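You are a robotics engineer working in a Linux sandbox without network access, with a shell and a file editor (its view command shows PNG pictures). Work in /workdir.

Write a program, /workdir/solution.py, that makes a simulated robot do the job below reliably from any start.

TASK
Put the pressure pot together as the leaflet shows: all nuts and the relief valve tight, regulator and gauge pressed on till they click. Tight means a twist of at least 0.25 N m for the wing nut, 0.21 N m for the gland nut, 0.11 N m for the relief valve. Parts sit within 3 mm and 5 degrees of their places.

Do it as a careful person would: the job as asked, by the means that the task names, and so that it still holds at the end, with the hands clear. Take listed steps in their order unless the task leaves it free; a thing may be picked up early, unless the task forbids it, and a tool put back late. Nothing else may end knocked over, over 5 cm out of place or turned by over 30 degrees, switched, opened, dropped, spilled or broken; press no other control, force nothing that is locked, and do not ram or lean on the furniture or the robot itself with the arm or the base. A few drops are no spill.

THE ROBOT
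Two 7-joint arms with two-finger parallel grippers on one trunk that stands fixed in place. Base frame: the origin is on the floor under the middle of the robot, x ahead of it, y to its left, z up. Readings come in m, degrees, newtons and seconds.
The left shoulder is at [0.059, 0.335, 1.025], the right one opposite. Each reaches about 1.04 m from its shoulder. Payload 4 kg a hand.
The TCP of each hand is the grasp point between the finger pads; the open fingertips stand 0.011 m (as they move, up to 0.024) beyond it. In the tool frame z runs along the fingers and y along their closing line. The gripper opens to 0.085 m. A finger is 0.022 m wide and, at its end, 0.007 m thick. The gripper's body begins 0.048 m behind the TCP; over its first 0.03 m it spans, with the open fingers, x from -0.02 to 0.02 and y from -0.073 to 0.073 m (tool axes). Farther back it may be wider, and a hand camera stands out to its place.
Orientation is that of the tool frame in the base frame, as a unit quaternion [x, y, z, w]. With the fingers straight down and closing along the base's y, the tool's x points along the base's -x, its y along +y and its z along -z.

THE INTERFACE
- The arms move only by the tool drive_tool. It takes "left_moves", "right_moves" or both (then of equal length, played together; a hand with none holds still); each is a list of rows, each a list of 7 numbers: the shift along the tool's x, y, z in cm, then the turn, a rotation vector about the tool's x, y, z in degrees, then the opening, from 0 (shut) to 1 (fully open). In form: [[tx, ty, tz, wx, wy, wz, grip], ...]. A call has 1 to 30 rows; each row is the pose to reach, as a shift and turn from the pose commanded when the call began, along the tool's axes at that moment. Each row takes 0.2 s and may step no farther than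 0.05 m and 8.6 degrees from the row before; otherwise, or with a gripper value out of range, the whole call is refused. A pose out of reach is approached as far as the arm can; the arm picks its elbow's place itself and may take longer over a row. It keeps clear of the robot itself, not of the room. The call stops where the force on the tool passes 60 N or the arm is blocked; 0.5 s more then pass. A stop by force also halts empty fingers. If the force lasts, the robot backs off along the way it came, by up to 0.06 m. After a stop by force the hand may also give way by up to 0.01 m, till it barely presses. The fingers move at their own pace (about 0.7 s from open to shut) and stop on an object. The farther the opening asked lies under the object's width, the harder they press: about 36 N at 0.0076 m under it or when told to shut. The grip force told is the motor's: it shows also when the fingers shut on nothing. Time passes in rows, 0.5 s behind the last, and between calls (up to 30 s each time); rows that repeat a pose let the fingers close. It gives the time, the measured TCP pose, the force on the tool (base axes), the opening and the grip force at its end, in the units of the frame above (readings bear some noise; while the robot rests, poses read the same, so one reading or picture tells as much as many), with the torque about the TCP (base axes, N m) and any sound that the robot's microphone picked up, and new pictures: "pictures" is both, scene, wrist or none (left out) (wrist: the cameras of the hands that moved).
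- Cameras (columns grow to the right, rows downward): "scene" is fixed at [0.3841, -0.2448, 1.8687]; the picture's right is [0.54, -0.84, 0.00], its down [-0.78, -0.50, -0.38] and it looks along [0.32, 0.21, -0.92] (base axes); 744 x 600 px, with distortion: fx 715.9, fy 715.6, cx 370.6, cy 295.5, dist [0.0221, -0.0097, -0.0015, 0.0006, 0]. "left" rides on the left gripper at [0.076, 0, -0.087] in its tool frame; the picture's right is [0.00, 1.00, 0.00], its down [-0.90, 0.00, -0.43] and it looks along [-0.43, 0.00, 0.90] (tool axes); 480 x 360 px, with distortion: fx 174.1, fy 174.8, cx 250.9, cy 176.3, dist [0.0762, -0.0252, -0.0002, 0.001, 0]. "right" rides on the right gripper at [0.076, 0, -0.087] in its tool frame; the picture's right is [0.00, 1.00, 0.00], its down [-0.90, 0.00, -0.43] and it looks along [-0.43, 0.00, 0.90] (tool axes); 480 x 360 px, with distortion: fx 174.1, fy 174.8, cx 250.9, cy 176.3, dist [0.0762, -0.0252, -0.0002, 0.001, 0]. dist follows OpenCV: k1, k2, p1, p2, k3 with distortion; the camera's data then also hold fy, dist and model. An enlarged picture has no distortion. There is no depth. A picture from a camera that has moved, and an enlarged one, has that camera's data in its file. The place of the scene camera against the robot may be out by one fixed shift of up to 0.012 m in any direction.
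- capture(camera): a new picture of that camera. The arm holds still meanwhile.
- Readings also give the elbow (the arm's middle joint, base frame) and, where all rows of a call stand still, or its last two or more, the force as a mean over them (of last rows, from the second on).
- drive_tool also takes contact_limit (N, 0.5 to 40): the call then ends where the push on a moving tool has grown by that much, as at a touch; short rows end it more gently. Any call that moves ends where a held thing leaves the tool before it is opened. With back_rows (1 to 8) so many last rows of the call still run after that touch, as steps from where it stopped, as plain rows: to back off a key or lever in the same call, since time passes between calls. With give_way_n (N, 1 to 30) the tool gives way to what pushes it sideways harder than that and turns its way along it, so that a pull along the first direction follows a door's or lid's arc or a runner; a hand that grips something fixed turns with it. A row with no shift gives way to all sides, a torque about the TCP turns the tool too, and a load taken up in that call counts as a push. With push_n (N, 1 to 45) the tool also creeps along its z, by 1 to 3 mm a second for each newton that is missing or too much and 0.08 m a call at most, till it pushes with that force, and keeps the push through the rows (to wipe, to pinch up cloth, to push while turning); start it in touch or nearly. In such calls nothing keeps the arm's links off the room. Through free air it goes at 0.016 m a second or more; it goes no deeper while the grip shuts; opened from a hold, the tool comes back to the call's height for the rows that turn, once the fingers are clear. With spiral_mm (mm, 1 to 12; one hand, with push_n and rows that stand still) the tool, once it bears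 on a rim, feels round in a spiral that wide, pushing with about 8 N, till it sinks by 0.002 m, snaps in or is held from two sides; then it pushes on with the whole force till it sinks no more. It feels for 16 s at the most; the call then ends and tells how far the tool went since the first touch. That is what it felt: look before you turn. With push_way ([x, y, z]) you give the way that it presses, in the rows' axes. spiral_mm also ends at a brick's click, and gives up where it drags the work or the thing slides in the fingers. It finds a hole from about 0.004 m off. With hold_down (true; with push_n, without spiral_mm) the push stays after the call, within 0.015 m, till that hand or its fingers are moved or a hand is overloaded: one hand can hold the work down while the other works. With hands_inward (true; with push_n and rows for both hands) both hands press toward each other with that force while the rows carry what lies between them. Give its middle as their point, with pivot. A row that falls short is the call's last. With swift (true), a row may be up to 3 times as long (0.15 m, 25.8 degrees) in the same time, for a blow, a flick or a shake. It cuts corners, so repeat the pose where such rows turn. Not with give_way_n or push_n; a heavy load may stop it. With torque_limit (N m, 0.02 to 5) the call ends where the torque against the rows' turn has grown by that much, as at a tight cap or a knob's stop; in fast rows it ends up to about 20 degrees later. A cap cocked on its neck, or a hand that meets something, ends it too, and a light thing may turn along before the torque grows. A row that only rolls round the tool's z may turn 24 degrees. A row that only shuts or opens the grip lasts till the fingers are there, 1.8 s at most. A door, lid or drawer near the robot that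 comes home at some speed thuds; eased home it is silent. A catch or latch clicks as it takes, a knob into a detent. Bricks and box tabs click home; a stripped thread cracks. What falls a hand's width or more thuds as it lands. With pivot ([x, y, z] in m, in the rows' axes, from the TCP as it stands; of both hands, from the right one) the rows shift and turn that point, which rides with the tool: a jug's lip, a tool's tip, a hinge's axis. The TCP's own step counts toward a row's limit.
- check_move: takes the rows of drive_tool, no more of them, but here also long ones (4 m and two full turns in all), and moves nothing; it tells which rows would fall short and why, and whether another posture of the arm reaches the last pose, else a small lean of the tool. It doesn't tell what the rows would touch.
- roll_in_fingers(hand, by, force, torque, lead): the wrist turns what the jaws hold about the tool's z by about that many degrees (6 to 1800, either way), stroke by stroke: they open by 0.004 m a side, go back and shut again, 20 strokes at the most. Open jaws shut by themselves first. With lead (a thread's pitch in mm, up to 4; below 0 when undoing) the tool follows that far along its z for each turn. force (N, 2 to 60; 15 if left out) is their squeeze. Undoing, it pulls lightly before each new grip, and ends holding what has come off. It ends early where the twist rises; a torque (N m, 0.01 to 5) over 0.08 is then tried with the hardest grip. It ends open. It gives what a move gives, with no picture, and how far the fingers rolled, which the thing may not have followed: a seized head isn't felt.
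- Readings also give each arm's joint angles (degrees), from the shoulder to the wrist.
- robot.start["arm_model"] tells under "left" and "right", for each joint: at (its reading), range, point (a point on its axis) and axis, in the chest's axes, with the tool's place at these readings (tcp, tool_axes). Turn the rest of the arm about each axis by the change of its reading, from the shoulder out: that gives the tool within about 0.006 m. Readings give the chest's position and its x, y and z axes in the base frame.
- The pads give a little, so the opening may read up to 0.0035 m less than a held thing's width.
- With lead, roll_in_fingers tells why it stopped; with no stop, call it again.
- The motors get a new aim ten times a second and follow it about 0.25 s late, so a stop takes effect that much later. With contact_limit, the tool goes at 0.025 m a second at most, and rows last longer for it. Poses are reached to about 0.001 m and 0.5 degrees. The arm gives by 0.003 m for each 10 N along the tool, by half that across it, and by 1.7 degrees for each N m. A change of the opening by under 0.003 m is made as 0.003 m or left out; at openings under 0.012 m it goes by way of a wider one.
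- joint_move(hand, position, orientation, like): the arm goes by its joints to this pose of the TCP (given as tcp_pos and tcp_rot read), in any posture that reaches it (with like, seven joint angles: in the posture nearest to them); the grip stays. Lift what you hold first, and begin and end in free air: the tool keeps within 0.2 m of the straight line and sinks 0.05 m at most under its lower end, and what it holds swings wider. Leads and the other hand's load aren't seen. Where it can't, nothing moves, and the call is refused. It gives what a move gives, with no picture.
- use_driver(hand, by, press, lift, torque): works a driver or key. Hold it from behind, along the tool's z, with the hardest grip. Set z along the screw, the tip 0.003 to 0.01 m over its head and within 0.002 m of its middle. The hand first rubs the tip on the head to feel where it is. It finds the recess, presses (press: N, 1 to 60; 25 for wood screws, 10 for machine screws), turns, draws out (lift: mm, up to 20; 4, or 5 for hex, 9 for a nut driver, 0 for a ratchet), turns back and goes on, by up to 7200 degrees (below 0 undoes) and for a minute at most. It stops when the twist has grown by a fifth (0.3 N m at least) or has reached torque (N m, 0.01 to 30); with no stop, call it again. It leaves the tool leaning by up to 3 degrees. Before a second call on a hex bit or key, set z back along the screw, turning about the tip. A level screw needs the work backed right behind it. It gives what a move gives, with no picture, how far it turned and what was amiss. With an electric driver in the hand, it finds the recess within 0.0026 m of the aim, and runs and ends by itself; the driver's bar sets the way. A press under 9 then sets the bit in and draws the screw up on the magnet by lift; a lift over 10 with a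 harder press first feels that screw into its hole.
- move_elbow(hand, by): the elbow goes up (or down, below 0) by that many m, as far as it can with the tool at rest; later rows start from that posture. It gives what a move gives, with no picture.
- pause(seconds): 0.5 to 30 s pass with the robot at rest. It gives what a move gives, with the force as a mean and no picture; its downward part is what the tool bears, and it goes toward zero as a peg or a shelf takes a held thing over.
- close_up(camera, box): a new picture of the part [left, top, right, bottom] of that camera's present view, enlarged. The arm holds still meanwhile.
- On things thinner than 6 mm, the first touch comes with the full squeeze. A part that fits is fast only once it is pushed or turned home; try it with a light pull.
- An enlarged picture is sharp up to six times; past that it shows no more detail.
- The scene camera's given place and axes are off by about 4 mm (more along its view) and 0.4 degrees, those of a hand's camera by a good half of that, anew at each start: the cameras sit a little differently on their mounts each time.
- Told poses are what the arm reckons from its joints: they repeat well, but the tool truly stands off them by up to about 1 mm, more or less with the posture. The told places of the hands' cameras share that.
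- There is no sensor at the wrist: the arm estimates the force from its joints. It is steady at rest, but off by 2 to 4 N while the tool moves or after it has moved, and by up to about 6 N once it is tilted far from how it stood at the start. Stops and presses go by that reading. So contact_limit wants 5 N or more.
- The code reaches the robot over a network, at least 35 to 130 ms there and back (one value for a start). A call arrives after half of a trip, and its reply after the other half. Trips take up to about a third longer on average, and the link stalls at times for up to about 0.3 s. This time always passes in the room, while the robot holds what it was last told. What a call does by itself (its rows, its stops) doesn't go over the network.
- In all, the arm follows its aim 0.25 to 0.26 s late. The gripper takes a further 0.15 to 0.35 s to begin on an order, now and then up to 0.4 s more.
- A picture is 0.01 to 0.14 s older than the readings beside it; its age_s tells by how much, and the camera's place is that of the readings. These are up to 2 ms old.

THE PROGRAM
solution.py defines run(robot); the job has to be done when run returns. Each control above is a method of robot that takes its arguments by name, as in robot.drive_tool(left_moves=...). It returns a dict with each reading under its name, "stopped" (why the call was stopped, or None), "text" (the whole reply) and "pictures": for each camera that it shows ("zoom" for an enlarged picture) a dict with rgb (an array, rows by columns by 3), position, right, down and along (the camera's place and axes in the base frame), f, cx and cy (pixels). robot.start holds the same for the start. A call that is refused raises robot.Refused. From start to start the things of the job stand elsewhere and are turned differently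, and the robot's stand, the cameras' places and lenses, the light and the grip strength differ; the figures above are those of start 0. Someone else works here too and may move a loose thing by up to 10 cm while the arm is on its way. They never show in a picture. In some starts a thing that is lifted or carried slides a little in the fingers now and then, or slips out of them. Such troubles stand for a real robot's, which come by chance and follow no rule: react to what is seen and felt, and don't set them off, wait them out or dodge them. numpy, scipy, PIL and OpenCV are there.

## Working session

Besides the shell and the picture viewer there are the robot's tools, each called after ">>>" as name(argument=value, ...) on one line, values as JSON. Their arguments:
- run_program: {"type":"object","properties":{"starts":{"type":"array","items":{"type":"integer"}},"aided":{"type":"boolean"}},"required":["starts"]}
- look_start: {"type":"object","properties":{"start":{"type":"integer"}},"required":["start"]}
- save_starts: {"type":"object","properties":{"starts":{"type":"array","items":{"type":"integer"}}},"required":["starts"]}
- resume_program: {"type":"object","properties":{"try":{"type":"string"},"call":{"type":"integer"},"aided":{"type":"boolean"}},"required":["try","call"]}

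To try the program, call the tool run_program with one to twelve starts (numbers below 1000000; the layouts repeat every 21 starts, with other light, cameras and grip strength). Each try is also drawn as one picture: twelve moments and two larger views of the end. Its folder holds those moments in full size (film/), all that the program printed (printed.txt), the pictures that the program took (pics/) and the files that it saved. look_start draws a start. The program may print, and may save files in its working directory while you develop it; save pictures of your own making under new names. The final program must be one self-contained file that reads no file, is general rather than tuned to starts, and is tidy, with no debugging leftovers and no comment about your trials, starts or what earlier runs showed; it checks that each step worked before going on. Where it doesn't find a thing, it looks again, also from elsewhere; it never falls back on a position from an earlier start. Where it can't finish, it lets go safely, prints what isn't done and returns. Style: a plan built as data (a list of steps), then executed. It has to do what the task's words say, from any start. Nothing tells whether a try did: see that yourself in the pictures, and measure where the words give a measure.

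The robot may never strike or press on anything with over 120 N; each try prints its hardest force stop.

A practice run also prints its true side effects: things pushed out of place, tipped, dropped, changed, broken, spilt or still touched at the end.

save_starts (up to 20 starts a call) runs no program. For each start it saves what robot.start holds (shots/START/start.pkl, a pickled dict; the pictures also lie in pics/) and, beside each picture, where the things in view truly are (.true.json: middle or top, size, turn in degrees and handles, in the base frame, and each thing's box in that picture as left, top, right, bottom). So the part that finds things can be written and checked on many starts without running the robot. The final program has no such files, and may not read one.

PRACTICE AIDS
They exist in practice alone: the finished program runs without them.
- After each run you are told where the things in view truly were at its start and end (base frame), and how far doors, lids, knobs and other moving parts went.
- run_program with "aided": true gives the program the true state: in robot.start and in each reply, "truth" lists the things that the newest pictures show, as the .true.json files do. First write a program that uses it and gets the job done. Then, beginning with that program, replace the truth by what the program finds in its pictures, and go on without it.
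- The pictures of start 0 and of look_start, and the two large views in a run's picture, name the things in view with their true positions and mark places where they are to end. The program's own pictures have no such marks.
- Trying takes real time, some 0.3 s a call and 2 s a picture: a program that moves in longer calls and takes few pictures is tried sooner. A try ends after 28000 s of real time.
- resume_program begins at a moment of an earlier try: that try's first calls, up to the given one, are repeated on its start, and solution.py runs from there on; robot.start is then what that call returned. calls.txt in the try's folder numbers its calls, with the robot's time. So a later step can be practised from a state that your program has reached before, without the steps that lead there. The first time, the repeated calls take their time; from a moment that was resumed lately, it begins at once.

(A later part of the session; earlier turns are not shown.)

```bash
cd /workdir; cat src/70_crew*
```

```text
# ---------------------------------------------------------------- moving about and looking

CLEAR = 0.42             # the quality from which a sighting is believed
CORNERS = np.array([(x, y, 0) for x in (1, -1) for y in (1, -1)])


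class Lost(Trouble):
    """A thing has to be looked for anew."""

    def __init__(self, part, why=None):
        super().__init__(why or f"the {part.kind} isn't where it was")
        part.missing = True


@dataclass
class Candidate:
    """Where a picture from that eye seems to show a part."""
    score: float
    kind: str
    pose: Pose
    eye: np.ndarray

    @property
    def middle(self):
        return self.pose(SHAPES[self.kind].middle)


def make_out(views, part):
    """How a part stands, leans or lies about where it was seen, from several pictures."""
    spot = np.array([*part.pose(part.shape.middle)[:2], outline(part.shape, part.pose)[:, 2].min()])

    def best(shape, tilts):
        sightings = []
        for view, tilt in product(views, tilts):
            pose = find_yaw(view, shape, scan(view, shape, part.fallen(spot, [tilt]), part.leeway)[0][1])
            sight = unit(view.eye - pose(shape.middle))
            guess = likeliest(views, shape, [pose.shifted(sight * along * MM) for along in range(-20, 21, 2)], 3)
            sightings.append(fit(views, shape, guess, (0.005,) * 3 + (0.2, 0.2, 0.1), reach=(6 if part.big else 3) * MM))
        pose = likeliest(views, shape, [seen.pose for seen in sightings])
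        return next(seen for seen in sightings if seen.pose is pose)

    seen = max(best(part.shape, [0]), best(FALLEN[part.kind], part.tilts), key=lambda seen: seen.quality)
    if seen.pose.tilt < UPRIGHT:
        seen.pose = find_yaw(views[0], part.shape, Pose.upright(seen.pose.p, seen.pose.yaw))
    return seen


class Crew:
    """The two hands over the bench."""

    def __init__(self, robot):
        self.hands = {side: Hand(robot, side) for side in SHOULDERS}
        self.bench = Bench()
        self.pot = self.bench.pot
        self.doubts = []                             # the candidates that a closer look didn't bear out

    def travel(self, hand, goal, pace=0.04, z=None, opening=None):
        """Up (to the height `z`, or well over all things), across, opening the fingers if asked, and down to `goal`."""
        z = z or self.bench.safe_height(hand.aim, goal, hand.load)
        if hand.aim.p[2] < z - 3 * MM:
            hand.go(hand.aim.at_height(z), pace)
        hand.opening = opening or hand.opening
        if goal.p[2] < z - 3 * MM:
            hand.go(goal.at_height(z), pace)
        hand.go(goal, pace)

    def carry(self, hand, goal):
        """Takes a load low over the bench, and lifts it to `goal` only beside the pot."""
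        via = self.bench.way_in(hand, goal)
        if via:
            self.travel(hand, via, pace=0.03, z=via.p[2])
        self.travel(hand, goal, pace=0.03)

    def park(self, hand):
        rest = Pose((0.36, np.copysign(0.43, SHOULDERS[hand.side][1]), 1.03), tool_axes(180))
        if flat(hand.aim.p - rest.p) > 0.02:
            self.travel(hand, rest.at_height(max(rest.p[2], self.bench.safe_height(hand.aim, rest, hand.load))))

    def take_turn(self, hand):
        """Brings the other hand out of the way."""
        for other in self.hands.values():
            if other is not hand:
                self.park(other)

    def free_hand(self, point):
        return min(self.hands.values(), key=lambda hand: (hand.load is not None, flat(point - SHOULDERS[hand.side])))

    def look(self, hand, points, *subjects):
        """An enlarged picture of these things."""
        return hand.look(points, self.bench.cover(*subjects))

    @staticmethod
    def locate(view, part, radius, swing):
        """A standing part within `radius` and `swing` degrees of how it stood."""
        score, pose = scan(view, part.shape, [part.pose], radius)[0]
        guess = find_yaw(view, part.shape, pose, swing)
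        seen = fit([view], part.shape, guess, (0.02, 0.02, 0.004, 0, 0, 0.1), reach=(6 if part.big else 3) * MM)
        return seen if score > 0.3 else Sighting(seen.pose, 0.0)

    def sight(self, hand, part, radius, swing=180):
        """Measures anew where a part stands. Gives the picture."""
        view = self.look(hand, outline(part.shape, part.pose, radius), part)
        seen = self.locate(view, part, radius, swing)
        if seen.quality < CLEAR:
            raise Lost(part)
        if part is self.pot:
            seen = fit([view], part.shape, seen.pose.at_height(BENCH), (0.02, 0.02, 0, 0, 0, 0.1))
        part.pose = seen.pose
        return view

    def hover(self, hand, point, height, lean=0.0):
        """Puts the hand over a point, its camera on the far side."""
        R = tool_axes(bearing(hand.side, point) + 180, -lean)
        self.travel(hand, Pose(point + UP * height - R[:, 0] * 0.02, R), opening=FULL)

    # ------------------------------------------------------------ searching

    def candidates(self, hand, parts, middle, radius):
        """Where parts like these may be within a square. Those that have got lost may lean or lie."""
        kinds = {part.kind: part for part in parts}.values()
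        reach = radius + max(part.shape.radius for part in kinds)
        view = self.look(hand, np.vstack([middle + CORNERS * reach + UP * z for z in (0, 0.06)]), *parts)
        found = []
        for part in kinds:
            level = middle + UP * (max(part.levels[0], BENCH + 0.008 * (not part.big)) - BENCH)
            spots, spread = (middle + UP * 0.004 if part.home else level) + CORNERS * radius / 2, radius / 2 + 2 * MM
            trials = [(part.shape, [Pose(spot)]) for spot in spots]
            trials += [(FALLEN[part.kind], part.fallen(spot, part.tilts)) for spot in spots if part.home]
            hits = [(*hit, shape) for shape, poses in trials for hit in scan(view, shape, poses, spread, count=3)]
            for score, pose, shape in sorted(hits, key=lambda hit: -hit[0])[:12 if part.home else 8]:
                if score > 0.35:
                    shape = shape if part.big or shape.period < 360 else shape.plain
                    sway = 0.1 * (pose.tilt > 1)
                    seen = fit([view], shape, find_yaw(view, shape, pose), (0.005, 0.005, 0.004, sway, sway, 0.1))
                    found.append(Candidate(score * seen.quality, part.kind, seen.pose, view.eye))
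        return found

    def explained(self, candidate):
        """Whether a known thing lies on the line of sight to it."""
        eye, pose = candidate.eye, candidate.pose
        top = candidate.middle + UP * SHAPES[candidate.kind].height / 2 * pose.R[2, 2]
        beyond = eye + (top - eye) * (eye[2] - pose.p[2] - 4 * MM) / (eye[2] - top[2])
        return behind(self.bench.solids(sure=True), beyond[None], eye, 3 * MM)[0]

    def taken(self, kind, middle):
        """Whether a known part of that kind has its middle there."""
        return any(flat(self.bench.place_of(other)(other.shape.middle) - middle) < 0.008
                   for other in self.bench.parts if other.kind == kind and self.bench.place_of(other) and not other.missing)

    def assign(self, found):
        """Gives the missing parts the best places that no other thing explains; lost ones after a closer look."""
        for candidate in sorted(found, key=lambda candidate: -candidate.score):
            part = next((part for part in self.missing if part.kind == candidate.kind and not part.home), None)
            if part and candidate.score > 0.3 and not self.explained(candidate):
                pose, sight = candidate.pose, candidate.pose(UP * part.shape.height) - candidate.eye
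                level = part.levels[np.argmin(np.abs(part.levels - pose.p[2]))]
                part.pose, part.missing = pose.shifted(sight * (level - pose.p[2]) / sight[2]), False

        def trust(candidate):
            doubts = sum(candidate.kind == other.kind and flat(candidate.middle - other.middle) < 0.012 for other in self.doubts)
            return candidate.score * 0.5 ** (doubts + self.explained(candidate)) * (not self.taken(candidate.kind, candidate.middle))
        for part in [part for part in self.missing if part.home]:
            for _ in range(3):
                best = max((candidate for candidate in found if candidate.kind == part.kind), key=trust, default=None)
                if not best or trust(best) < 0.17 or self.examine(part, best.pose):
                    break
                self.doubts.append(best)

    def examine(self, part, guess):
        """Looks from three sides where a lost part seems to be. True if it is there, and then has its pose."""
        middle, views = guess(part.shape.middle), []
        hand = self.free_hand(middle)
        self.take_turn(hand)
        part.pose = guess
        for lean in range(0, 60, 10):
            R = tool_axes(bearing(hand.side, middle) + 180, -lean)
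            tool = Pose(middle - R[:, 2] * (0.05 + part.shape.extent), R)
            tool = tool.at_height(max(tool.p[2], self.bench.safe_height(tool, tool)))
            if reach_left(hand.side, tool) > 0:
                break
        vantages = self.bench.vantages(hand.side, part, tool, overhead=False)
        for vantage in vantages[:1] + vantages[3:5]:
            self.travel(hand, vantage, opening=FULL)
            views.append(self.look(hand, outline(part.shape, guess, part.leeway), part))
        seen = make_out(views, part)
        if seen.quality > CLEAR and not self.taken(part.kind, seen.pose(part.shape.middle)):
            part.pose, part.missing = seen.pose, False
        return not part.missing

    def raise_camera(self, hand, eye):
        """Puts a hand's camera there, looking straight down."""
        R = tool_axes(180, -25.5)
        self.travel(hand, Pose(eye - R @ CAMERA.p, R), pace=0.045, opening=FULL)

    def survey(self, parts, ahead, aside):
        """Looks over the whole bench from one pair of places."""
        found = []
        big, small = [part for part in parts if part.big], [part for part in parts if not part.big]
        for hand in self.hands.values():
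            if hand.load is None:
                way = np.sign(SHOULDERS[hand.side][1])
                self.raise_camera(hand, np.array([ahead, way * aside, BENCH + 0.43]))
                if big:
                    found += self.candidates(hand, big, np.array([0.75, way * 0.24, BENCH]), 0.29)
                for x, y in product((0.615, 0.865), (0.14, 0.42)) if small else ():
                    found += self.candidates(hand, small, np.array([x, way * y, BENCH]), 0.14)
        return found

    @property
    def missing(self):
        return [part for part in [self.pot] + self.bench.parts if part.missing]

    def search(self):
        """Finds the missing parts: first near their last place, then all over the bench from several sides."""
        for part in self.missing:
            if part.pose:
                last = part.pose.at_height(BENCH).p
                hand = self.free_hand(last)
                self.take_turn(hand)
                self.raise_camera(hand, np.array([np.clip(last[0] - 0.1, 0.5, 0.7), last[1], BENCH + 0.38]))
                self.assign(self.candidates(hand, [part], last, 0.125))
            if part.missing and part.home and not self.pot.missing:
                hand = self.free_hand(self.bench.deck)
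                self.take_turn(hand)
                self.raise_camera(hand, self.bench.deck + (-0.04, 0, 0.3))
                self.assign([candidate for candidate in self.candidates(hand, [part], self.bench.deck, 0.095)
                             if flat(candidate.middle - self.bench.deck) < 0.1])
        for ahead, aside in ((0.55, 0.24), (0.66, 0.36), (0.5, 0.16)):
            if self.missing:
                for hand in self.hands.values():
                    if hand.load or abs(hand.aim.p[1]) < 0.15 or hand.aim.p[1] * SHOULDERS[hand.side][1] < 0:
                        self.park(hand)
                self.assign(self.survey(self.missing, ahead, aside))
        if self.missing:
            raise Trouble("can't find the " + ", ".join(part.kind for part in self.missing))

    def measure_pot(self, hand):
        self.take_turn(hand)
        self.hover(hand, self.pot.pose.p, 0.24, lean=10 + 120 * max(flat(self.pot.pose.p - SHOULDERS[hand.side]) - 0.62, 0))
        self.sight(hand, self.pot, 0.025)

    def check_pot(self, hand, swing=0):
        """Measures the pot anew: it may have been nudged, and turned by up to `swing` degrees."""
        shape, play = self.pot.shape, (0.003, 0.003, 0.0002, 0, 0)
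        view = self.look(hand, outline(shape, self.pot.pose, 0.005), self.pot)
        rim = fit([view], shape.plain, self.pot.pose, (*play, 0), reach=5 * MM)
        seen = fit([view], shape, find_yaw(view, shape, rim.pose, swing), (*play, 0.02), reach=2.5 * MM)
        if seen.quality < CLEAR:
            raise Lost(self.pot)
        self.pot.pose = seen.pose

    def calibrate(self, hand):
        """Finds how the hand's camera really sits, from views of the pot all round."""
        self.take_turn(hand)
        shape, views = self.pot.shape, []
        for roll, height in ((180, 0.08), (275, 0.032), (180, 0.032), (85, 0.032)):
            tool = Pose(self.pot.pose.p + UP * (shape.height + height), tool_axes(bearing(hand.side, self.pot.pose.p) + roll))
            if views:
                hand.move(tool)
            else:
                self.travel(hand, tool, opening=FULL)
            views.append(self.look(hand, outline(shape, self.pot.pose, 0.01), self.pot))
        guess = self.locate(views[0], self.pot, 0.015, 20).pose.at_height(BENCH)
        seen = fit(views, shape, guess, (0.02, 0.02, 0, 0, 0, 0.1), reach=8 * MM, mount_play=(0.003,) * 3 + (0.005,) * 3)
        if seen.quality < 0.55:
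            raise Lost(self.pot)
        hand.mount, self.pot.pose = views[0].mount, seen.pose

    def check_load(self, hand):
        """Measures how the part lies in the fingers."""
        load, part, shape = hand.load, hand.load.part, hand.load.part.shape
        around = outline(shape, hand.pose @ load.pose, 0.012)
        view = hand.look(np.vstack([around, around - UP * 0.012]), self.bench.cover(), past_load=False)
        hand.check_hold()
        tool = hand.pose
        was = tool @ load.pose
        spun = find_yaw(view, shape, was, 20 if load.quality else 0)
        axes = np.column_stack([np.cross(tool.R[:, 1], was.R[:, 2]), tool.R[:, 1], was.R[:, 2]])

        def change(seen):
            return np.linalg.norm(seen.pose.p - was.p), degrees_between(seen.pose.R[:, 2], was.R[:, 2])

        def best(guesses, play, **options):
            return max((fit([view], shape, guess, play, axes, **options) for guess in guesses),
                       key=lambda seen: seen.quality - np.dot((3, 0.003), change(seen)))

        asides = (0,) if load.quality else (0, 1.2, -1.2)
        seen = best([spun.shifted(tool.R[:, 1] * y * MM) for y in asides], (0.001, 0.002, 0.0001, 0.003, 0.003, 0.02))
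        steady = seen.quality > max(0.7 * load.quality, CLEAR)
        if steady and not load.quality:
            load.pose, load.quality = tool.inverse() @ seen.pose, seen.quality
        elif steady and change(seen)[0] < 0.6 * MM:
            twisted = wrap((was.inverse() @ seen.pose).yaw)
            load.pose = load.pose.spun(twisted if abs(twisted) > 1.2 else 0)
        else:
            sags = (0, 5, -5, 10, -10) if GRIPS[part.kind].wall else (0,)
            swung = [spun.swung(turn(axes[:, 1], swing) @ turn(axes[:, 0], sag), tool.p)
                     for swing in (0, 5, -5, 12, -12) for sag in sags]
            sunk = [likeliest([view], shape, [pose.shifted(-UP * slide * MM) for slide in range(3, 27, 2)], 3) for pose in swung]
            seen = best([seen.pose] + swung + sunk, (0.003, 0.002, 0.004, 0.1 if len(sags) > 1 else 0.02, 0.1, 0.05), reach=4 * MM)
            if seen.quality < CLEAR:
                raise Trouble(f"the {part.kind} can't be made out in the fingers")
            load.pose, load.quality = tool.inverse() @ seen.pose, seen.quality
            if np.any(np.greater(change(seen), (1.2 * MM, 3))) and shape.height < 0.1 and not part.big:
                raise Trouble(f"the {part.kind} slid in the fingers")
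```

```bash
cd /workdir; cat src/75_job* src/80_run*
```

```text
# ---------------------------------------------------------------- doing it

@dataclass
class Work:
    """How far a step has come."""
    step: Step
    part: Part
    failed: list = field(default_factory=list)       # the tool's axes in the grasps tried
    hand: Hand = None                                # that put the part on
    grasp: Pose = None                               # where its tool last held it, in the pot's frame
    stroke: float = 0                                # degrees that the wrist may still turn it on
    fast: bool = False                               # felt to be tight, or heard to click


class Job(Crew):
    def prepare(self):
        """Finds everything, brings the pot into reach and calibrates the cameras on it."""
        self.search()
        self.bench.note_homes()
        self.persist(self.draw_pot)
        self.calibrate_all()

    def calibrate_all(self):
        for hand in sorted(self.hands.values(), key=lambda hand: flat(hand.aim.p - self.pot.pose.p)):
            self.persist(lambda: self.calibrate(hand))

    def persist(self, action, attempts=10):
        """Does an action, putting things right and trying again if it goes wrong."""
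        trouble = None
        for _ in range(attempts):
            try:
                if trouble:
                    self.recover()
                return action()
            except Trouble as new:
                print(f"trouble: {new}")
                trouble = new
        raise trouble

    def recover(self):
        """Frees the hands and finds what is missing."""
        for hand in self.hands.values():
            if hand.lost_load:
                part = hand.load.part
                part.pose, part.missing = Pose.upright((hand.pose @ hand.load.pose).at_height(BENCH).p), True
                hand.load = None
            elif hand.load and not self.pot.missing:
                self.put_back(hand)
                self.measure_pot(hand)
        pot_moved = self.pot.missing
        self.search()
        if pot_moved:
            self.draw_pot()

    def put_back(self, hand):
        """Sets the load down where it can be taken anew."""
        load, part = hand.load, hand.load.part
        goal = self.bench.best_rest(hand.side, load, hand.aim @ load.pose)
        rise = 0.045 if part.kind == "tube" and goal.tilt < UPRIGHT else 0.025
        self.travel(hand, goal.shifted(UP * (rise + 0.02)) @ load.pose.inverse())
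        part.pose = self.lower(hand, goal, rise, 0, 4 * MM, slack=0.028)
        hand.load = None
        hand.set_fingers(load.gap + 0.012)
        hand.go(hand.aim.shifted(hand.aim.R[:, 2] * -0.03))

    def clear_hands(self):
        """Sets down what the hands still hold, and takes them away from the work."""
        for hand in sorted(self.hands.values(), key=lambda hand: hand.aim.p[2]):
            with suppress(Trouble):
                if hand.load and not hand.lost_load:
                    self.put_back(hand)
            with suppress(Trouble):
                if hand.load and not hand.lost_load:
                    hand.touch(hand.aim.at_height(BENCH + 0.025))
                    hand.set_fingers(hand.gap + 0.012)
                hand.load = None
                self.park(hand)

    def draw_pot(self, wanted=None):
        """Slides the pot to where the hands can work on it."""
        hand = self.free_hand(self.pot.pose.p + (0, -0.03, 0))
        self.measure_pot(hand)
        spot = self.bench.best_spot(wanted)
        for _ in range(3):
            if self.bench.spot_margin(self.pot.pose.p, wanted) > min(self.bench.spot_margin(spot, wanted) - 2.5 * MM, 0.012):
                return
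            (self.slide_open_pot if self.pot.kind == "pot" else self.slide_closed_pot)(hand, spot - self.pot.pose.p)
            self.pot.pose = self.pot.pose.shifted(spot - self.pot.pose.p)
            self.measure_pot(hand)

    def slide_open_pot(self, hand, by):
        """Tows it with two fingers behind its near wall."""
        way, tools = unit(by), []
        for lean, turned in product((0, 10, 20, 30), (0, 180)):
            R = turn(np.cross(unit((self.pot.pose.p - SHOULDERS[hand.side]) * [1, 1, 0]), UP), lean) @ tool_axes(heading(by) + turned)
            tools.append(Pose(self.pot.pose.p + UP * 0.086 + way * 0.028 - R[:, 2] * 0.02, R))
        tool = max(tools, key=lambda tool: min(reach_left(hand.side, tool.shifted(UP * 0.07)), 0.004, spin_left(hand.side, tool) * MM))
        hand.opening = 0.05
        self.travel(hand, tool.shifted(UP * 0.05))
        self.sight_again(hand)
        if not hand.move(tool, contact_limit=10):
            raise Lost(self.pot)
        hand.shift(by + way * 0.018, pace=0.008)
        hand.shift(way * -0.015)

    def sight_again(self, hand):
        """Makes sure that the pot hasn't been moved."""
        before = self.pot.pose
        self.sight(hand, self.pot, 0.012, 20)
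        if flat(self.pot.pose.p - before.p) > 0.008:
            raise Lost(self.pot)

    def slide_closed_pot(self, hand, by):
        """Takes it by the boss of its lid."""
        pot, grip = self.pot.pose, GRIPS["lid"]
        tools = [pot.shifted(UP * LID_SEAT * MM) @ grasp_on(grip, yaw, 0) for yaw in range(0, 360, 10)]
        tool = max(tools, key=lambda tool: min(self.bench.room_for(tool, 0.038, None), spin_left(hand.side, tool) * MM))
        hand.opening = 0.038
        self.travel(hand, tool.shifted(UP * 0.06))
        self.sight_again(hand)
        if not hand.move(tool, contact_limit=10):
            raise Lost(self.pot)
        hand.set_fingers(0)
        hand.shift(by, pace=0.005)
        hand.set_fingers(0.038)

    # ------------------------------------------------------------ taking and bringing

    def choose(self, work, planner):
        """The hand that is to take a part, opened for it, and its grasp. Slides the pot aside if that is in the way."""
        part, grip = work.part, GRIPS[work.part.kind]
        room, side, grasp = planner(work.step, part, work.failed)
        beside_pot = flat(part.pose(UP * grip.waist * MM) - self.pot.pose.p) < 0.125
        if (room < -1.5 * MM or room < 1.5 * MM and beside_pot) and not self.bench.on_pot(part):
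            self.draw_pot(part)
            room, side, grasp = planner(work.step, part, work.failed)
        if room < -1.5 * MM:
            raise Lost(part, f"there is no room to take the {part.kind}")
        hand = self.hands[side]
        self.take_turn(hand)
        hand.opening = (grip.width + 2 * grip.room) * MM
        return hand, grasp

    def approach(self, work):
        """Brings a hand over a standing part and looks at it. Gives the hand, its grasp on the part and the picture."""
        part = work.part
        for _ in range(4):
            (hand, grasp), before = self.choose(work, self.bench.best_grasp), part.pose
            tool = part.pose @ grasp
            high = tool.at_height(self.bench.safe_height(tool, tool))
            vantage = self.bench.vantages(hand.side, part, high, overhead=work.step.way == "press_on")[0]
            self.travel(hand, vantage)
            view = self.sight(hand, part, 0.015)
            if flat(part.pose.p - before.p) < 0.008 and abs(wrap(part.pose.yaw - before.yaw, part.shape.period)) < 10:
                part.pose = Pose(part.pose.p, before.R).spun(wrap(part.pose.yaw - before.yaw, part.shape.period))
                if vantage is not high:
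                    self.travel(hand, high)
                return hand, grasp, view
        raise Lost(part)

    @staticmethod
    def close_on(hand, part, grasp, slack):
        """Feels down to a grasp, or to within `slack` over it, and takes the part in the fingers."""
        grip, tool = GRIPS[part.kind], part.pose @ grasp
        hand.touch(tool)
        if hand.pose.p[2] > tool.p[2] + slack:
            raise Lost(part, f"the fingers met something beside the {part.kind}")
        hand.set_fingers(max(grip.width - grip.squeeze, 0) * MM)
        if not max(grip.width - 3.5, 1) * MM < hand.gap < (grip.width + 3) * MM:
            hand.set_fingers((grip.width + 2 * grip.room) * MM)
            raise Lost(part, f"the fingers didn't close on the {part.kind}")
        inside = hand.pose.inverse() @ part.pose
        inside.p[1] = grasp.inverse().p[1]
        hand.load, part.pose = Load(part, inside, hand.gap), None

    def pick_fallen(self, work):
        hand, grasp = self.choose(work, self.bench.best_rescue)
        tool = work.part.pose @ grasp
        work.failed.append(tool.R)
        self.travel(hand, tool.shifted(tool.R[:, 2] * -0.035))
        hand.go(tool.shifted(tool.R[:, 2] * -0.02))
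        self.close_on(hand, work.part, grasp, 6 * MM)
        hand.go(hand.aim.shifted(UP * 0.015), pace=0.01)
        return hand

    def pick(self, work):
        """Takes a part the way it is to be fitted. One that leans or lies is first stood up, but for the tube."""
        part, grip = work.part, GRIPS[work.part.kind]
        if part.pose.tilt > UPRIGHT:
            hand = self.pick_fallen(work)
            if part.kind == "tube" and self.bench.best_seat(work.step, hand.side, hand.load)[0] > 0:
                return hand
            self.put_back(hand)
            work.failed.clear()
            if part.pose.tilt > UPRIGHT:
                raise Lost(part, f"the {part.kind} had to be turned round first")
        hand, grasp, view = self.approach(work)
        shows, views = self.bench.viewer(part), [view]
        work.failed.append(hand.aim.R)
        hand.move((part.pose @ grasp).shifted(UP * max(0.02, part.shape.height - grip.tips * MM + 0.008)))
        if shows(hand.pose) > 0.7:
            views.append(self.sight(hand, part, 0.005, 0))
        self.settle(part, views)
        if flat(part.pose.p - part.home.p) < 0.012:
            part.home = part.pose.at_height(part.home.p[2])
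        self.close_on(hand, part, grasp, 2.7 * MM)
        if shows(hand.pose) > 0.7:
            self.check_load(hand)
        hand.go(hand.aim.shifted(UP * 0.015), pace=0.01)
        return hand

    def settle(self, part, views):
        """Fixes a standing part's height from all pictures, and its place from the nearest one."""
        pose = fit(views, part.shape, part.pose, (0.02, 0.02, 0.004, 0, 0, 0.1)).pose
        level = min([*part.levels, self.bench.deck[2]], key=lambda level: abs(level - pose.p[2]))
        if abs(level - pose.p[2]) < 3 * MM:
            pose = pose.at_height(level)
        part.pose = fit(views[-1:], part.shape, pose, (0.02, 0.02, 0.0002, 0, 0, 0.1)).pose

    def line_up(self, hand, step):
        """Carries the load to just over its place. Gives its seat in the base frame."""
        load = hand.load
        self.take_turn(hand)
        seat = self.bench.best_seat(step, hand.side, load)[1]
        over = (self.pot.pose @ seat).shifted(UP * ((step.mouth - step.at[2]) * MM + 0.025))
        tool = over @ load.pose.inverse()
        aside = unit(tool.R[:, 0] * [1, 1, 0]) * -(0.06 if step.kind == "lid" else 0.025)
        high = tool.shifted(aside).at_height(max(tool.p[2], self.bench.safe_height(hand.aim, tool, load)))
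        self.carry(hand, high)
        self.check_load(hand)
        if high.p[2] > tool.p[2] + 0.015:
            hand.go(over.shifted(aside) @ load.pose.inverse(), pace=0.03)
            self.check_load(hand)
        self.check_pot(hand)
        if load.part.big:
            return self.pot.pose @ seat
        view = self.look(hand, self.pot.pose(np.array([*step.at[:2], min(step.mouth - 8, 130)]) * MM) + BALL * 0.03, self.pot)
        mouth = self.pot.shape.near(step.at, 14)
        return fit([view], mouth, self.pot.pose, (0.001, 0.001, 0.0002, 0, 0, 0), reach=1.2 * MM).pose @ seat

    def lower(self, hand, goal, rise, short, beyond, slack):
        """Lowers the load from `rise` over its goal to `short` over it, or by `beyond` more if it doesn't
        touch. Where it is held up by over `slack`, it tries a little aside. Gives the goal that worked."""
        load = hand.load
        along, across = unit(hand.aim.R[:, 0] * [1, 1, 0]), hand.aim.R[:, 1]
        for tries, (a, b) in enumerate([(0, 0), (0, 0), (1, 0), (-1, 0), (0, 1), (0, -1), (2, 0), (-2, 0)]):
            aim = goal.shifted((a * along + b * across) * 0.9 * MM)
            if tries:
                hand.shift(UP * 0.008, pace=0.01)
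                self.check_load(hand)
            for height in (0.012, 0.002):
                hand.go(aim.shifted(UP * (rise + height)) @ load.pose.inverse(), pace=0.02)
            hand.touch(aim.shifted(UP * (short - beyond)) @ load.pose.inverse())
            hand.check_hold()
            if (hand.pose @ load.pose).p[2] - goal.p[2] < short + slack:
                return aim
        raise Trouble(f"the {load.part.kind} doesn't go on")

    def put_on(self, work, beyond=3 * MM):
        """Brings the part onto its place, and still holds it there."""
        step = work.step
        hand = next((hand for hand in self.hands.values() if hand.load), None) or self.pick(work)
        rise, short = (step.mouth - step.at[2]) * MM, step.short * MM
        goal = self.lower(hand, self.line_up(hand, step), rise, short, beyond, np.clip((rise - short) / 2, 1.7 * MM, 4 * MM))
        work.part.seat, work.hand, work.fast, hand.load = self.pot.pose.inverse() @ goal, hand, False, None

    def let_go(self, work):
        step = work.step
        work.grasp = self.pot.pose.inverse() @ work.hand.aim
        work.hand.set_fingers((step.thread.swing if step.thread else GRIPS[step.kind].width + 7) * MM)

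    def grip_again(self, work):
        hand, tool = work.hand, self.pot.pose @ work.grasp
        hand.opening = (work.step.thread.swing if work.step.thread else GRIPS[work.step.kind].width + 7) * MM
        self.travel(hand, tool.shifted(UP * 0.03))
        hand.touch(tool)
        hand.set_fingers(0)

    def sight_seated(self, hand, part, swing):
        """The part where it should sit, turned by up to `swing` degrees and perhaps not quite down."""
        shape, goal = part.shape, self.bench.place_of(part)
        view = self.look(hand, outline(shape, goal, 0.015), part)
        goal = find_yaw(view, shape, goal, swing)
        play = 0.001 if part.big else 0.0002
        return max((fit([view], shape, goal.shifted(UP * rise * MM), (play, play, 0.003, 0.02, 0.02, 0.1))
                    for rise in (0, 2.5, 5, 8)), key=lambda seen: seen.quality)

    def inspect(self, work):
        """Makes sure, from several sides if need be, that a part is on its place. Gives how far it stands above its seat."""
        hand, step, part = work.hand, work.step, work.part
        tool, loose = self.pot.pose @ work.grasp, step.way == "press_on" and not work.fast
        top = self.bench.place_of(part).p[2] + part.shape.height + (0.09 if part.big else 0.035)
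        tool = tool.at_height(max(top, self.bench.safe_height(tool, tool)))
        self.take_turn(hand)
        for vantage in [tool] * (not loose) + self.bench.vantages(hand.side, part, tool, overhead=True)[:3:2]:
            self.travel(hand, vantage)
            if step.kind != "lid":
                self.check_pot(hand, 10)
                part.seat = Pose(np.array(step.at) * MM, part.seat.R)
            goal, seen = self.bench.place_of(part), self.sight_seated(hand, part, 180 if step.thread else 45 * loose)
            if seen.quality > CLEAR and flat(seen.pose.p - goal.p) < 2.2 * MM and seen.pose.tilt < 4:
                part.seat = self.pot.pose.inverse() @ Pose.upright(goal.p, seen.pose.yaw)
                return seen.pose.p[2] - goal.p[2]
        part.pose, part.seat = seen.pose, None
        raise Lost(part)

    # ------------------------------------------------------------ the ways to fit a part

    def run_round(self, work):
        """Runs the shut fingertips round inside a ring, so that it drops over the lip everywhere."""
        hand, ring = work.hand, self.bench.place_of(work.part)
        middle = Pose(ring.p + UP * (0.0036 + tip_length(0)), tool_axes(swing_and_twist(hand.aim.R)[1]))
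        poses = []
        for angle in range(0, 460, 11):
            corner = np.abs(toward(angle) @ middle.R) @ FINGERTIPS
            touching = np.sqrt(0.0664 ** 2 - FINGERTIPS @ FINGERTIPS + corner ** 2) - corner
            poses.append(middle.shifted(toward(angle) * (touching - 0.012 * max(1 - angle / 90, 0) ** 2)))
        hand.go(hand.aim.shifted(UP * 0.03))
        hand.opening = 0
        self.travel(hand, poses[0], z=hand.aim.p[2])
        hand.follow(poses[1:] + [middle.shifted((poses[-1].p - middle.p) * 0.8)], held=True)

    def lay_on(self, work, beyond, finish=None):
        part = work.part
        if not part.seat:
            self.put_on(work, beyond)
            self.let_go(work)
            if finish:
                finish(work)
        height = self.inspect(work)
        if height > 4 * MM:
            part.pose, part.seat = self.bench.place_of(part).shifted(UP * height), None
            raise Trouble(f"the {part.kind} doesn't lie flat")

    def drop_in(self, work):
        self.lay_on(work, 0)

    def lay_round(self, work):
        self.lay_on(work, 0, self.run_round)

    def set_down(self, work):
        self.lay_on(work, 3 * MM)

    def pot_follows(self, hand, axis, degrees):
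        """Whether the pot has followed a part's turn by so many degrees about that axis."""
        before, shape = self.pot.pose, self.pot.shape
        view = self.look(hand, outline(shape, before, 0.03), self.pot)
        give = (hand.pose.p - hand.aim.p) * [1, 1, 0]
        guess = likeliest([view], shape, [before.swung(turn(UP, -angle), axis).shifted(share * give)
                                        for angle in np.arange(0, min(degrees, 40) + 5, 0.7) for share in (0, 1)])
        seen = fit([view], shape, guess, (0.002, 0.002, 0.0002, 0, 0, 0.02), reach=3 * MM)
        unturned = fit([view], shape, before, (0.002, 0.002, 0.0002, 0, 0, 0), reach=3 * MM)
        if seen.quality < max(CLEAR, unturned.quality + 0.04) or wrap(before.yaw - seen.pose.yaw) < 2.5:
            return False
        self.pot.pose = seen.pose
        return True

    def tighten(self, work, free, most):
        """Turns a part down in strokes, lets go and inspects it. After `free` turns it goes on in short steps till
        the pot turns along or the wings force the fingers apart, or, slipping on a round part, for `most` turns."""
        hand, thread, gap = work.hand, work.step.thread, work.hand.gap
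        axis, yaw = self.bench.place_of(work.part).p, self.pot.pose.yaw
        free, most, gone, wary, followed = 360 * free, 360 * most, 0.0, 0.0, False
        try:
            while gone < most and not (work.fast or followed):
                if work.stroke < 3:
                    hand.set_fingers(thread.swing * MM)
                    hand.twist(axis, -thread.stroke)
                    hand.set_fingers(0)
                    work.stroke += thread.stroke
                    if hand.gap < (GRIPS[work.step.kind].width - 3.5) * MM:
                        raise Trouble(f"the fingers didn't close on the {work.step.kind}")
                running, gap = wary <= gone < free - 1, min(gap, hand.gap)
                asked = min(work.stroke, free - gone if running else thread.step)
                angle = hand.twist(axis, asked, thread.pitch * MM, **({"torque_limit": SAFE_TWIST} if running else {}))
                gone, work.stroke = gone + max(angle, 5), work.stroke - angle
                wary = wary if angle == asked else gone + 60
                if gone < wary or not running:
                    work.fast, followed = thread.winged and hand.gap > gap + 1 * MM, self.pot_follows(hand, axis, angle)
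            work.fast = work.fast or not (thread.winged or followed)
        finally:
            self.let_go(work)
        height = self.inspect(work)
        work.fast = work.fast or wrap(yaw - self.pot.pose.yaw) > 2
        return height

    def is_on(self, work):
        """Whether a part has been put on. One that was lost from sight may have been found there again, and held."""
        step, part = work.step, work.part
        if work.hand and part.pose and not part.seat:
            seat = Pose.upright(np.array(step.at) * MM, part.pose.yaw - self.pot.pose.yaw)
            off = self.pot.pose.inverse()(part.pose.p) - seat.p
            if flat(off) < 2.5 * MM and (work.fast or off[2] < (step.short - 2.5) * MM):
                part.seat = seat
        return part.seat is not None

    def screw_on(self, work):
        thread = work.step.thread
        if self.is_on(work):
            height = self.inspect(work)
        else:
            self.put_on(work)
            work.stroke = thread.stroke
            height = self.tighten(work, thread.free, thread.most)
        for _ in range(2):
            if work.fast and height < SEATED:
                break
            lag = wrap(work.part.seat.yaw + 90 - work.grasp.yaw, 180) * thread.winged
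            work.grasp, work.stroke, work.fast = work.grasp.swung(turn(UP, lag), work.part.seat.p), work.stroke + lag, False
            self.grip_again(work)
            height = self.tighten(work, 0, max(height, 0) / MM / thread.pitch + 2)
        if not (work.fast and height < SEATED):
            raise Trouble(f"the {work.step.kind} doesn't come tight")

    @staticmethod
    def push(hand, give):
        """Pushes straight down, harder and harder, till a click or till the tool has sunk by `give`."""
        start = hand.aim
        for depth in np.arange(0.008, 0.045, 0.006):
            going = hand.drive([start.shifted(-UP * depth)], held=True, contact_limit=40)
            clicked, sunk = hand.heard_click, start.p[2] - hand.pose.p[2]
            if clicked or not going or sunk > give:
                break
        hand.drive([start.shifted(-UP * sunk)], held=True)
        return clicked

    def push_on_top(self, work):
        hand, shape = work.hand, work.part.shape
        hand.opening = 2 * shape.solids[np.argmax(shape.solids[:, 4]), 2] - 0.008
        top = self.bench.place_of(work.part).p + UP * (shape.height + tip_length(hand.opening))
        tool = Pose(top, tool_axes(swing_and_twist(hand.aim.R)[1]))
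        self.travel(hand, tool.shifted(UP * 0.015))
        hand.touch(tool.shifted(-UP * 0.002))
        work.fast = self.push(hand, 0.006) or work.fast

    def press_on(self, work):
        """Sets the part on its pin, turns it to face right, since the click locks it, and presses it home."""
        part = work.part
        if not self.is_on(work):
            self.put_on(work)
            self.let_go(work)
        pushed = False
        for _ in range(6):
            height, askew = self.inspect(work), part.seat.yaw
            if work.fast and height < SEATED:
                return
            if pushed and abs(askew) < 3:
                self.push_on_top(work)
                continue
            self.grip_again(work)
            if abs(askew) > 1.5:
                work.hand.twist(self.bench.place_of(part).p, askew)
                part.seat = part.seat.spun(-askew)
            if abs(askew) < 5:
                work.fast, pushed = self.push(work.hand, 0.006), True
            self.let_go(work)
        raise Trouble(f"the {work.step.kind} doesn't click")

    def do(self, step):
        loose = [part for part in self.bench.parts if part.kind == step.kind and not part.seat]
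        work = Work(step, min(loose, key=lambda part: flat(part.pose.p - self.pot.pose.p)))
        self.persist(lambda: getattr(self, step.way)(work))
        if step.kind == "lid":
            self.pot.kind = "closed pot"
            self.calibrate_all()


def run(robot):
    job, undone = Job(robot), list(PLAN)
    try:
        job.prepare()
        while undone:
            job.do(undone[0])
            undone.pop(0)
    except Trouble as trouble:
        print(f"giving up: {trouble}")
    job.clear_hands()
    print("not done: " + ", ".join(step.kind for step in undone) if undone else "the pressure pot is put together")
```

```bash
cd /workdir; ls runs/037_start134 | head; grep -n -i "regulator" runs/037_start134/printed.txt | cut -c1-200 | head -40; cat dev/slip.py; cat dev/full.py
```

```text
calls.txt
film
film.png
fit001_0.jpg
fit002_0.jpg
fit003_0.jpg
fit004_0.jpg
fit005_0.jpg
fit006_0.jpg
fit007_0.jpg
18:trouble: the regulator slipped out of the fingers
19:trouble: there is no room to take the regulator
20:trouble: there is no room to take the regulator
21:trouble: there is no room to take the regulator
22:trouble: there is no room to take the regulator
23:trouble: there is no room to take the regulator
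24:trouble: there is no room to take the regulator
25:trouble: there is no room to take the regulator
26:trouble: there is no room to take the regulator
27:trouble: there is no room to take the regulator

# fault injection: let go of each part once somewhere on its way, and see whether the program recovers
RNG=[None]; DROPPED=set(); CHANCE={'liner':0.3,'gasket':0.5,'lid':0.3,'washer':0.55,'wing nut':0.4}
_carry=Job.carry
def carry(self,hand,goal):
    part=hand.load.part; rng=RNG[0]
    if id(part) in DROPPED or rng.random()>globals().get('P_ALL',CHANCE.get(part.kind,0.85)): DROPPED.add(id(part)); return _carry(self,hand,goal)
    DROPPED.add(id(part)); poses=[]; aim=hand.aim
    def go(g,pace=0.035): poses.extend(hand.path(g,pace)); hand.aim=g
    hand.go=go
    try: _carry(self,hand,goal)
    finally: del hand.go; hand.aim=aim
    k=int(len(poses)*rng.uniform(0,1)**1.3*(0.6 if part.big else 1)); poses=poses[:k+4]+[poses[-1]]*max(0,k+4-len(poses))
    if k>10: hand.follow(poses[:k-10]); poses=poses[k-10:]
    rows=[]
    for i,p in enumerate(poses):
        s=hand.aim.inverse()@p; rows.append([*(100*s.p),*Rotation.from_matrix(s.R).as_rotvec(degrees=True),hand.opening/FULL if i<len(poses)-4 else min(1,(hand.load.gap+0.012)/FULL)])
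    hand.reply=hand.robot.drive_tool(**{hand.side+'_moves':np.array(rows).tolist()}); hand.aim=poses[-1]; hand.at_rest=False
    hand.go(hand.aim.shifted(UP*0.03)) if 0 else None
    log('DROP',part.kind,'row %d'%k,ps(hand.pose@hand.load.pose))
    load,hand.load=hand.load,None; o=hand.opening; hand.opening=min(FULL,load.gap+0.012); hand.go(hand.aim.shifted(UP*0.04)); hand.load=load; hand.set_fingers(o); hand.check_hold()
    log('DROP still held')
    return _carry(self,hand,goal)
Job.carry=carry
def tighten(self,work,free,most):
    hand=work.hand; hand.twist(self.bench.place_of(work.part).p,work.stroke,work.step.thread.pitch*MM); self.let_go(work); work.fast=True; return 0
Job.tighten=tighten
def run(robot):
    robot=Spy(robot); job=Job(robot); JOB.append(job); first=0
    RNG[0]=np.random.default_rng(int(abs(robot.start['left_tcp_pos'][0])*1e6)+globals().get('SEED',0))
    try:
        if 'STATE' in globals(): first=load_state(job)['next']
        else: job.prepare(); save_state(job,0,next=0)
    except Exception: log('FAILED',traceback.format_exc()); return
    for i,step in list(enumerate(PLAN))[first:globals().get('LAST',99)]:
        if i in globals().get('SKIP',()): continue
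        t=time.time(); n=robot.n
        try: job.do(step); log('RESULT',i,step.kind,'ok','%d calls %.0fs'%(robot.n-n,time.time()-t))
        except Exception as e:
            log('RESULT',i,step.kind,'FAIL',e,'%d calls %.0fs'%(robot.n-n,time.time()-t),'' if isinstance(e,Trouble) else traceback.format_exc())
            try: job.clear_hands(); robot.capture(camera='scene'); log('  where',[(t['centre'],t['tilt']) for t in robot.fresh.get(TN[step.kind],[])])
            except Exception: log(traceback.format_exc()); return
            if i<3: return
            bad=[p for p in job.bench.parts if p.kind==step.kind and not p.seat]; bad=([p for p in bad if p.missing or id(p) in DROPPED] or bad or [None])[0]
            if bad: bad.seat,bad.pose,bad.missing=Pose(np.array(step.at)*MM),None,False
        save_state(job,i+1,next=i+1)
    job.clear_hands()

def run(robot):
    robot=Spy(robot); job=Job(robot); JOB.append(job); first=0
    try:
        if 'STATE' in globals(): first=load_state(job)['next']
        else: job.prepare(); save_state(job,0,next=0)
        for i,step in list(enumerate(PLAN))[first:globals().get('LAST',99)]:
            if i in globals().get('SKIP',()): continue
            job.do(step); save_state(job,i+1,next=i+1)
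        log('ALL DONE')
    except Exception:
        log('FAILED',traceback.format_exc()); builtins.print('FAILED')
    job.clear_hands()
```

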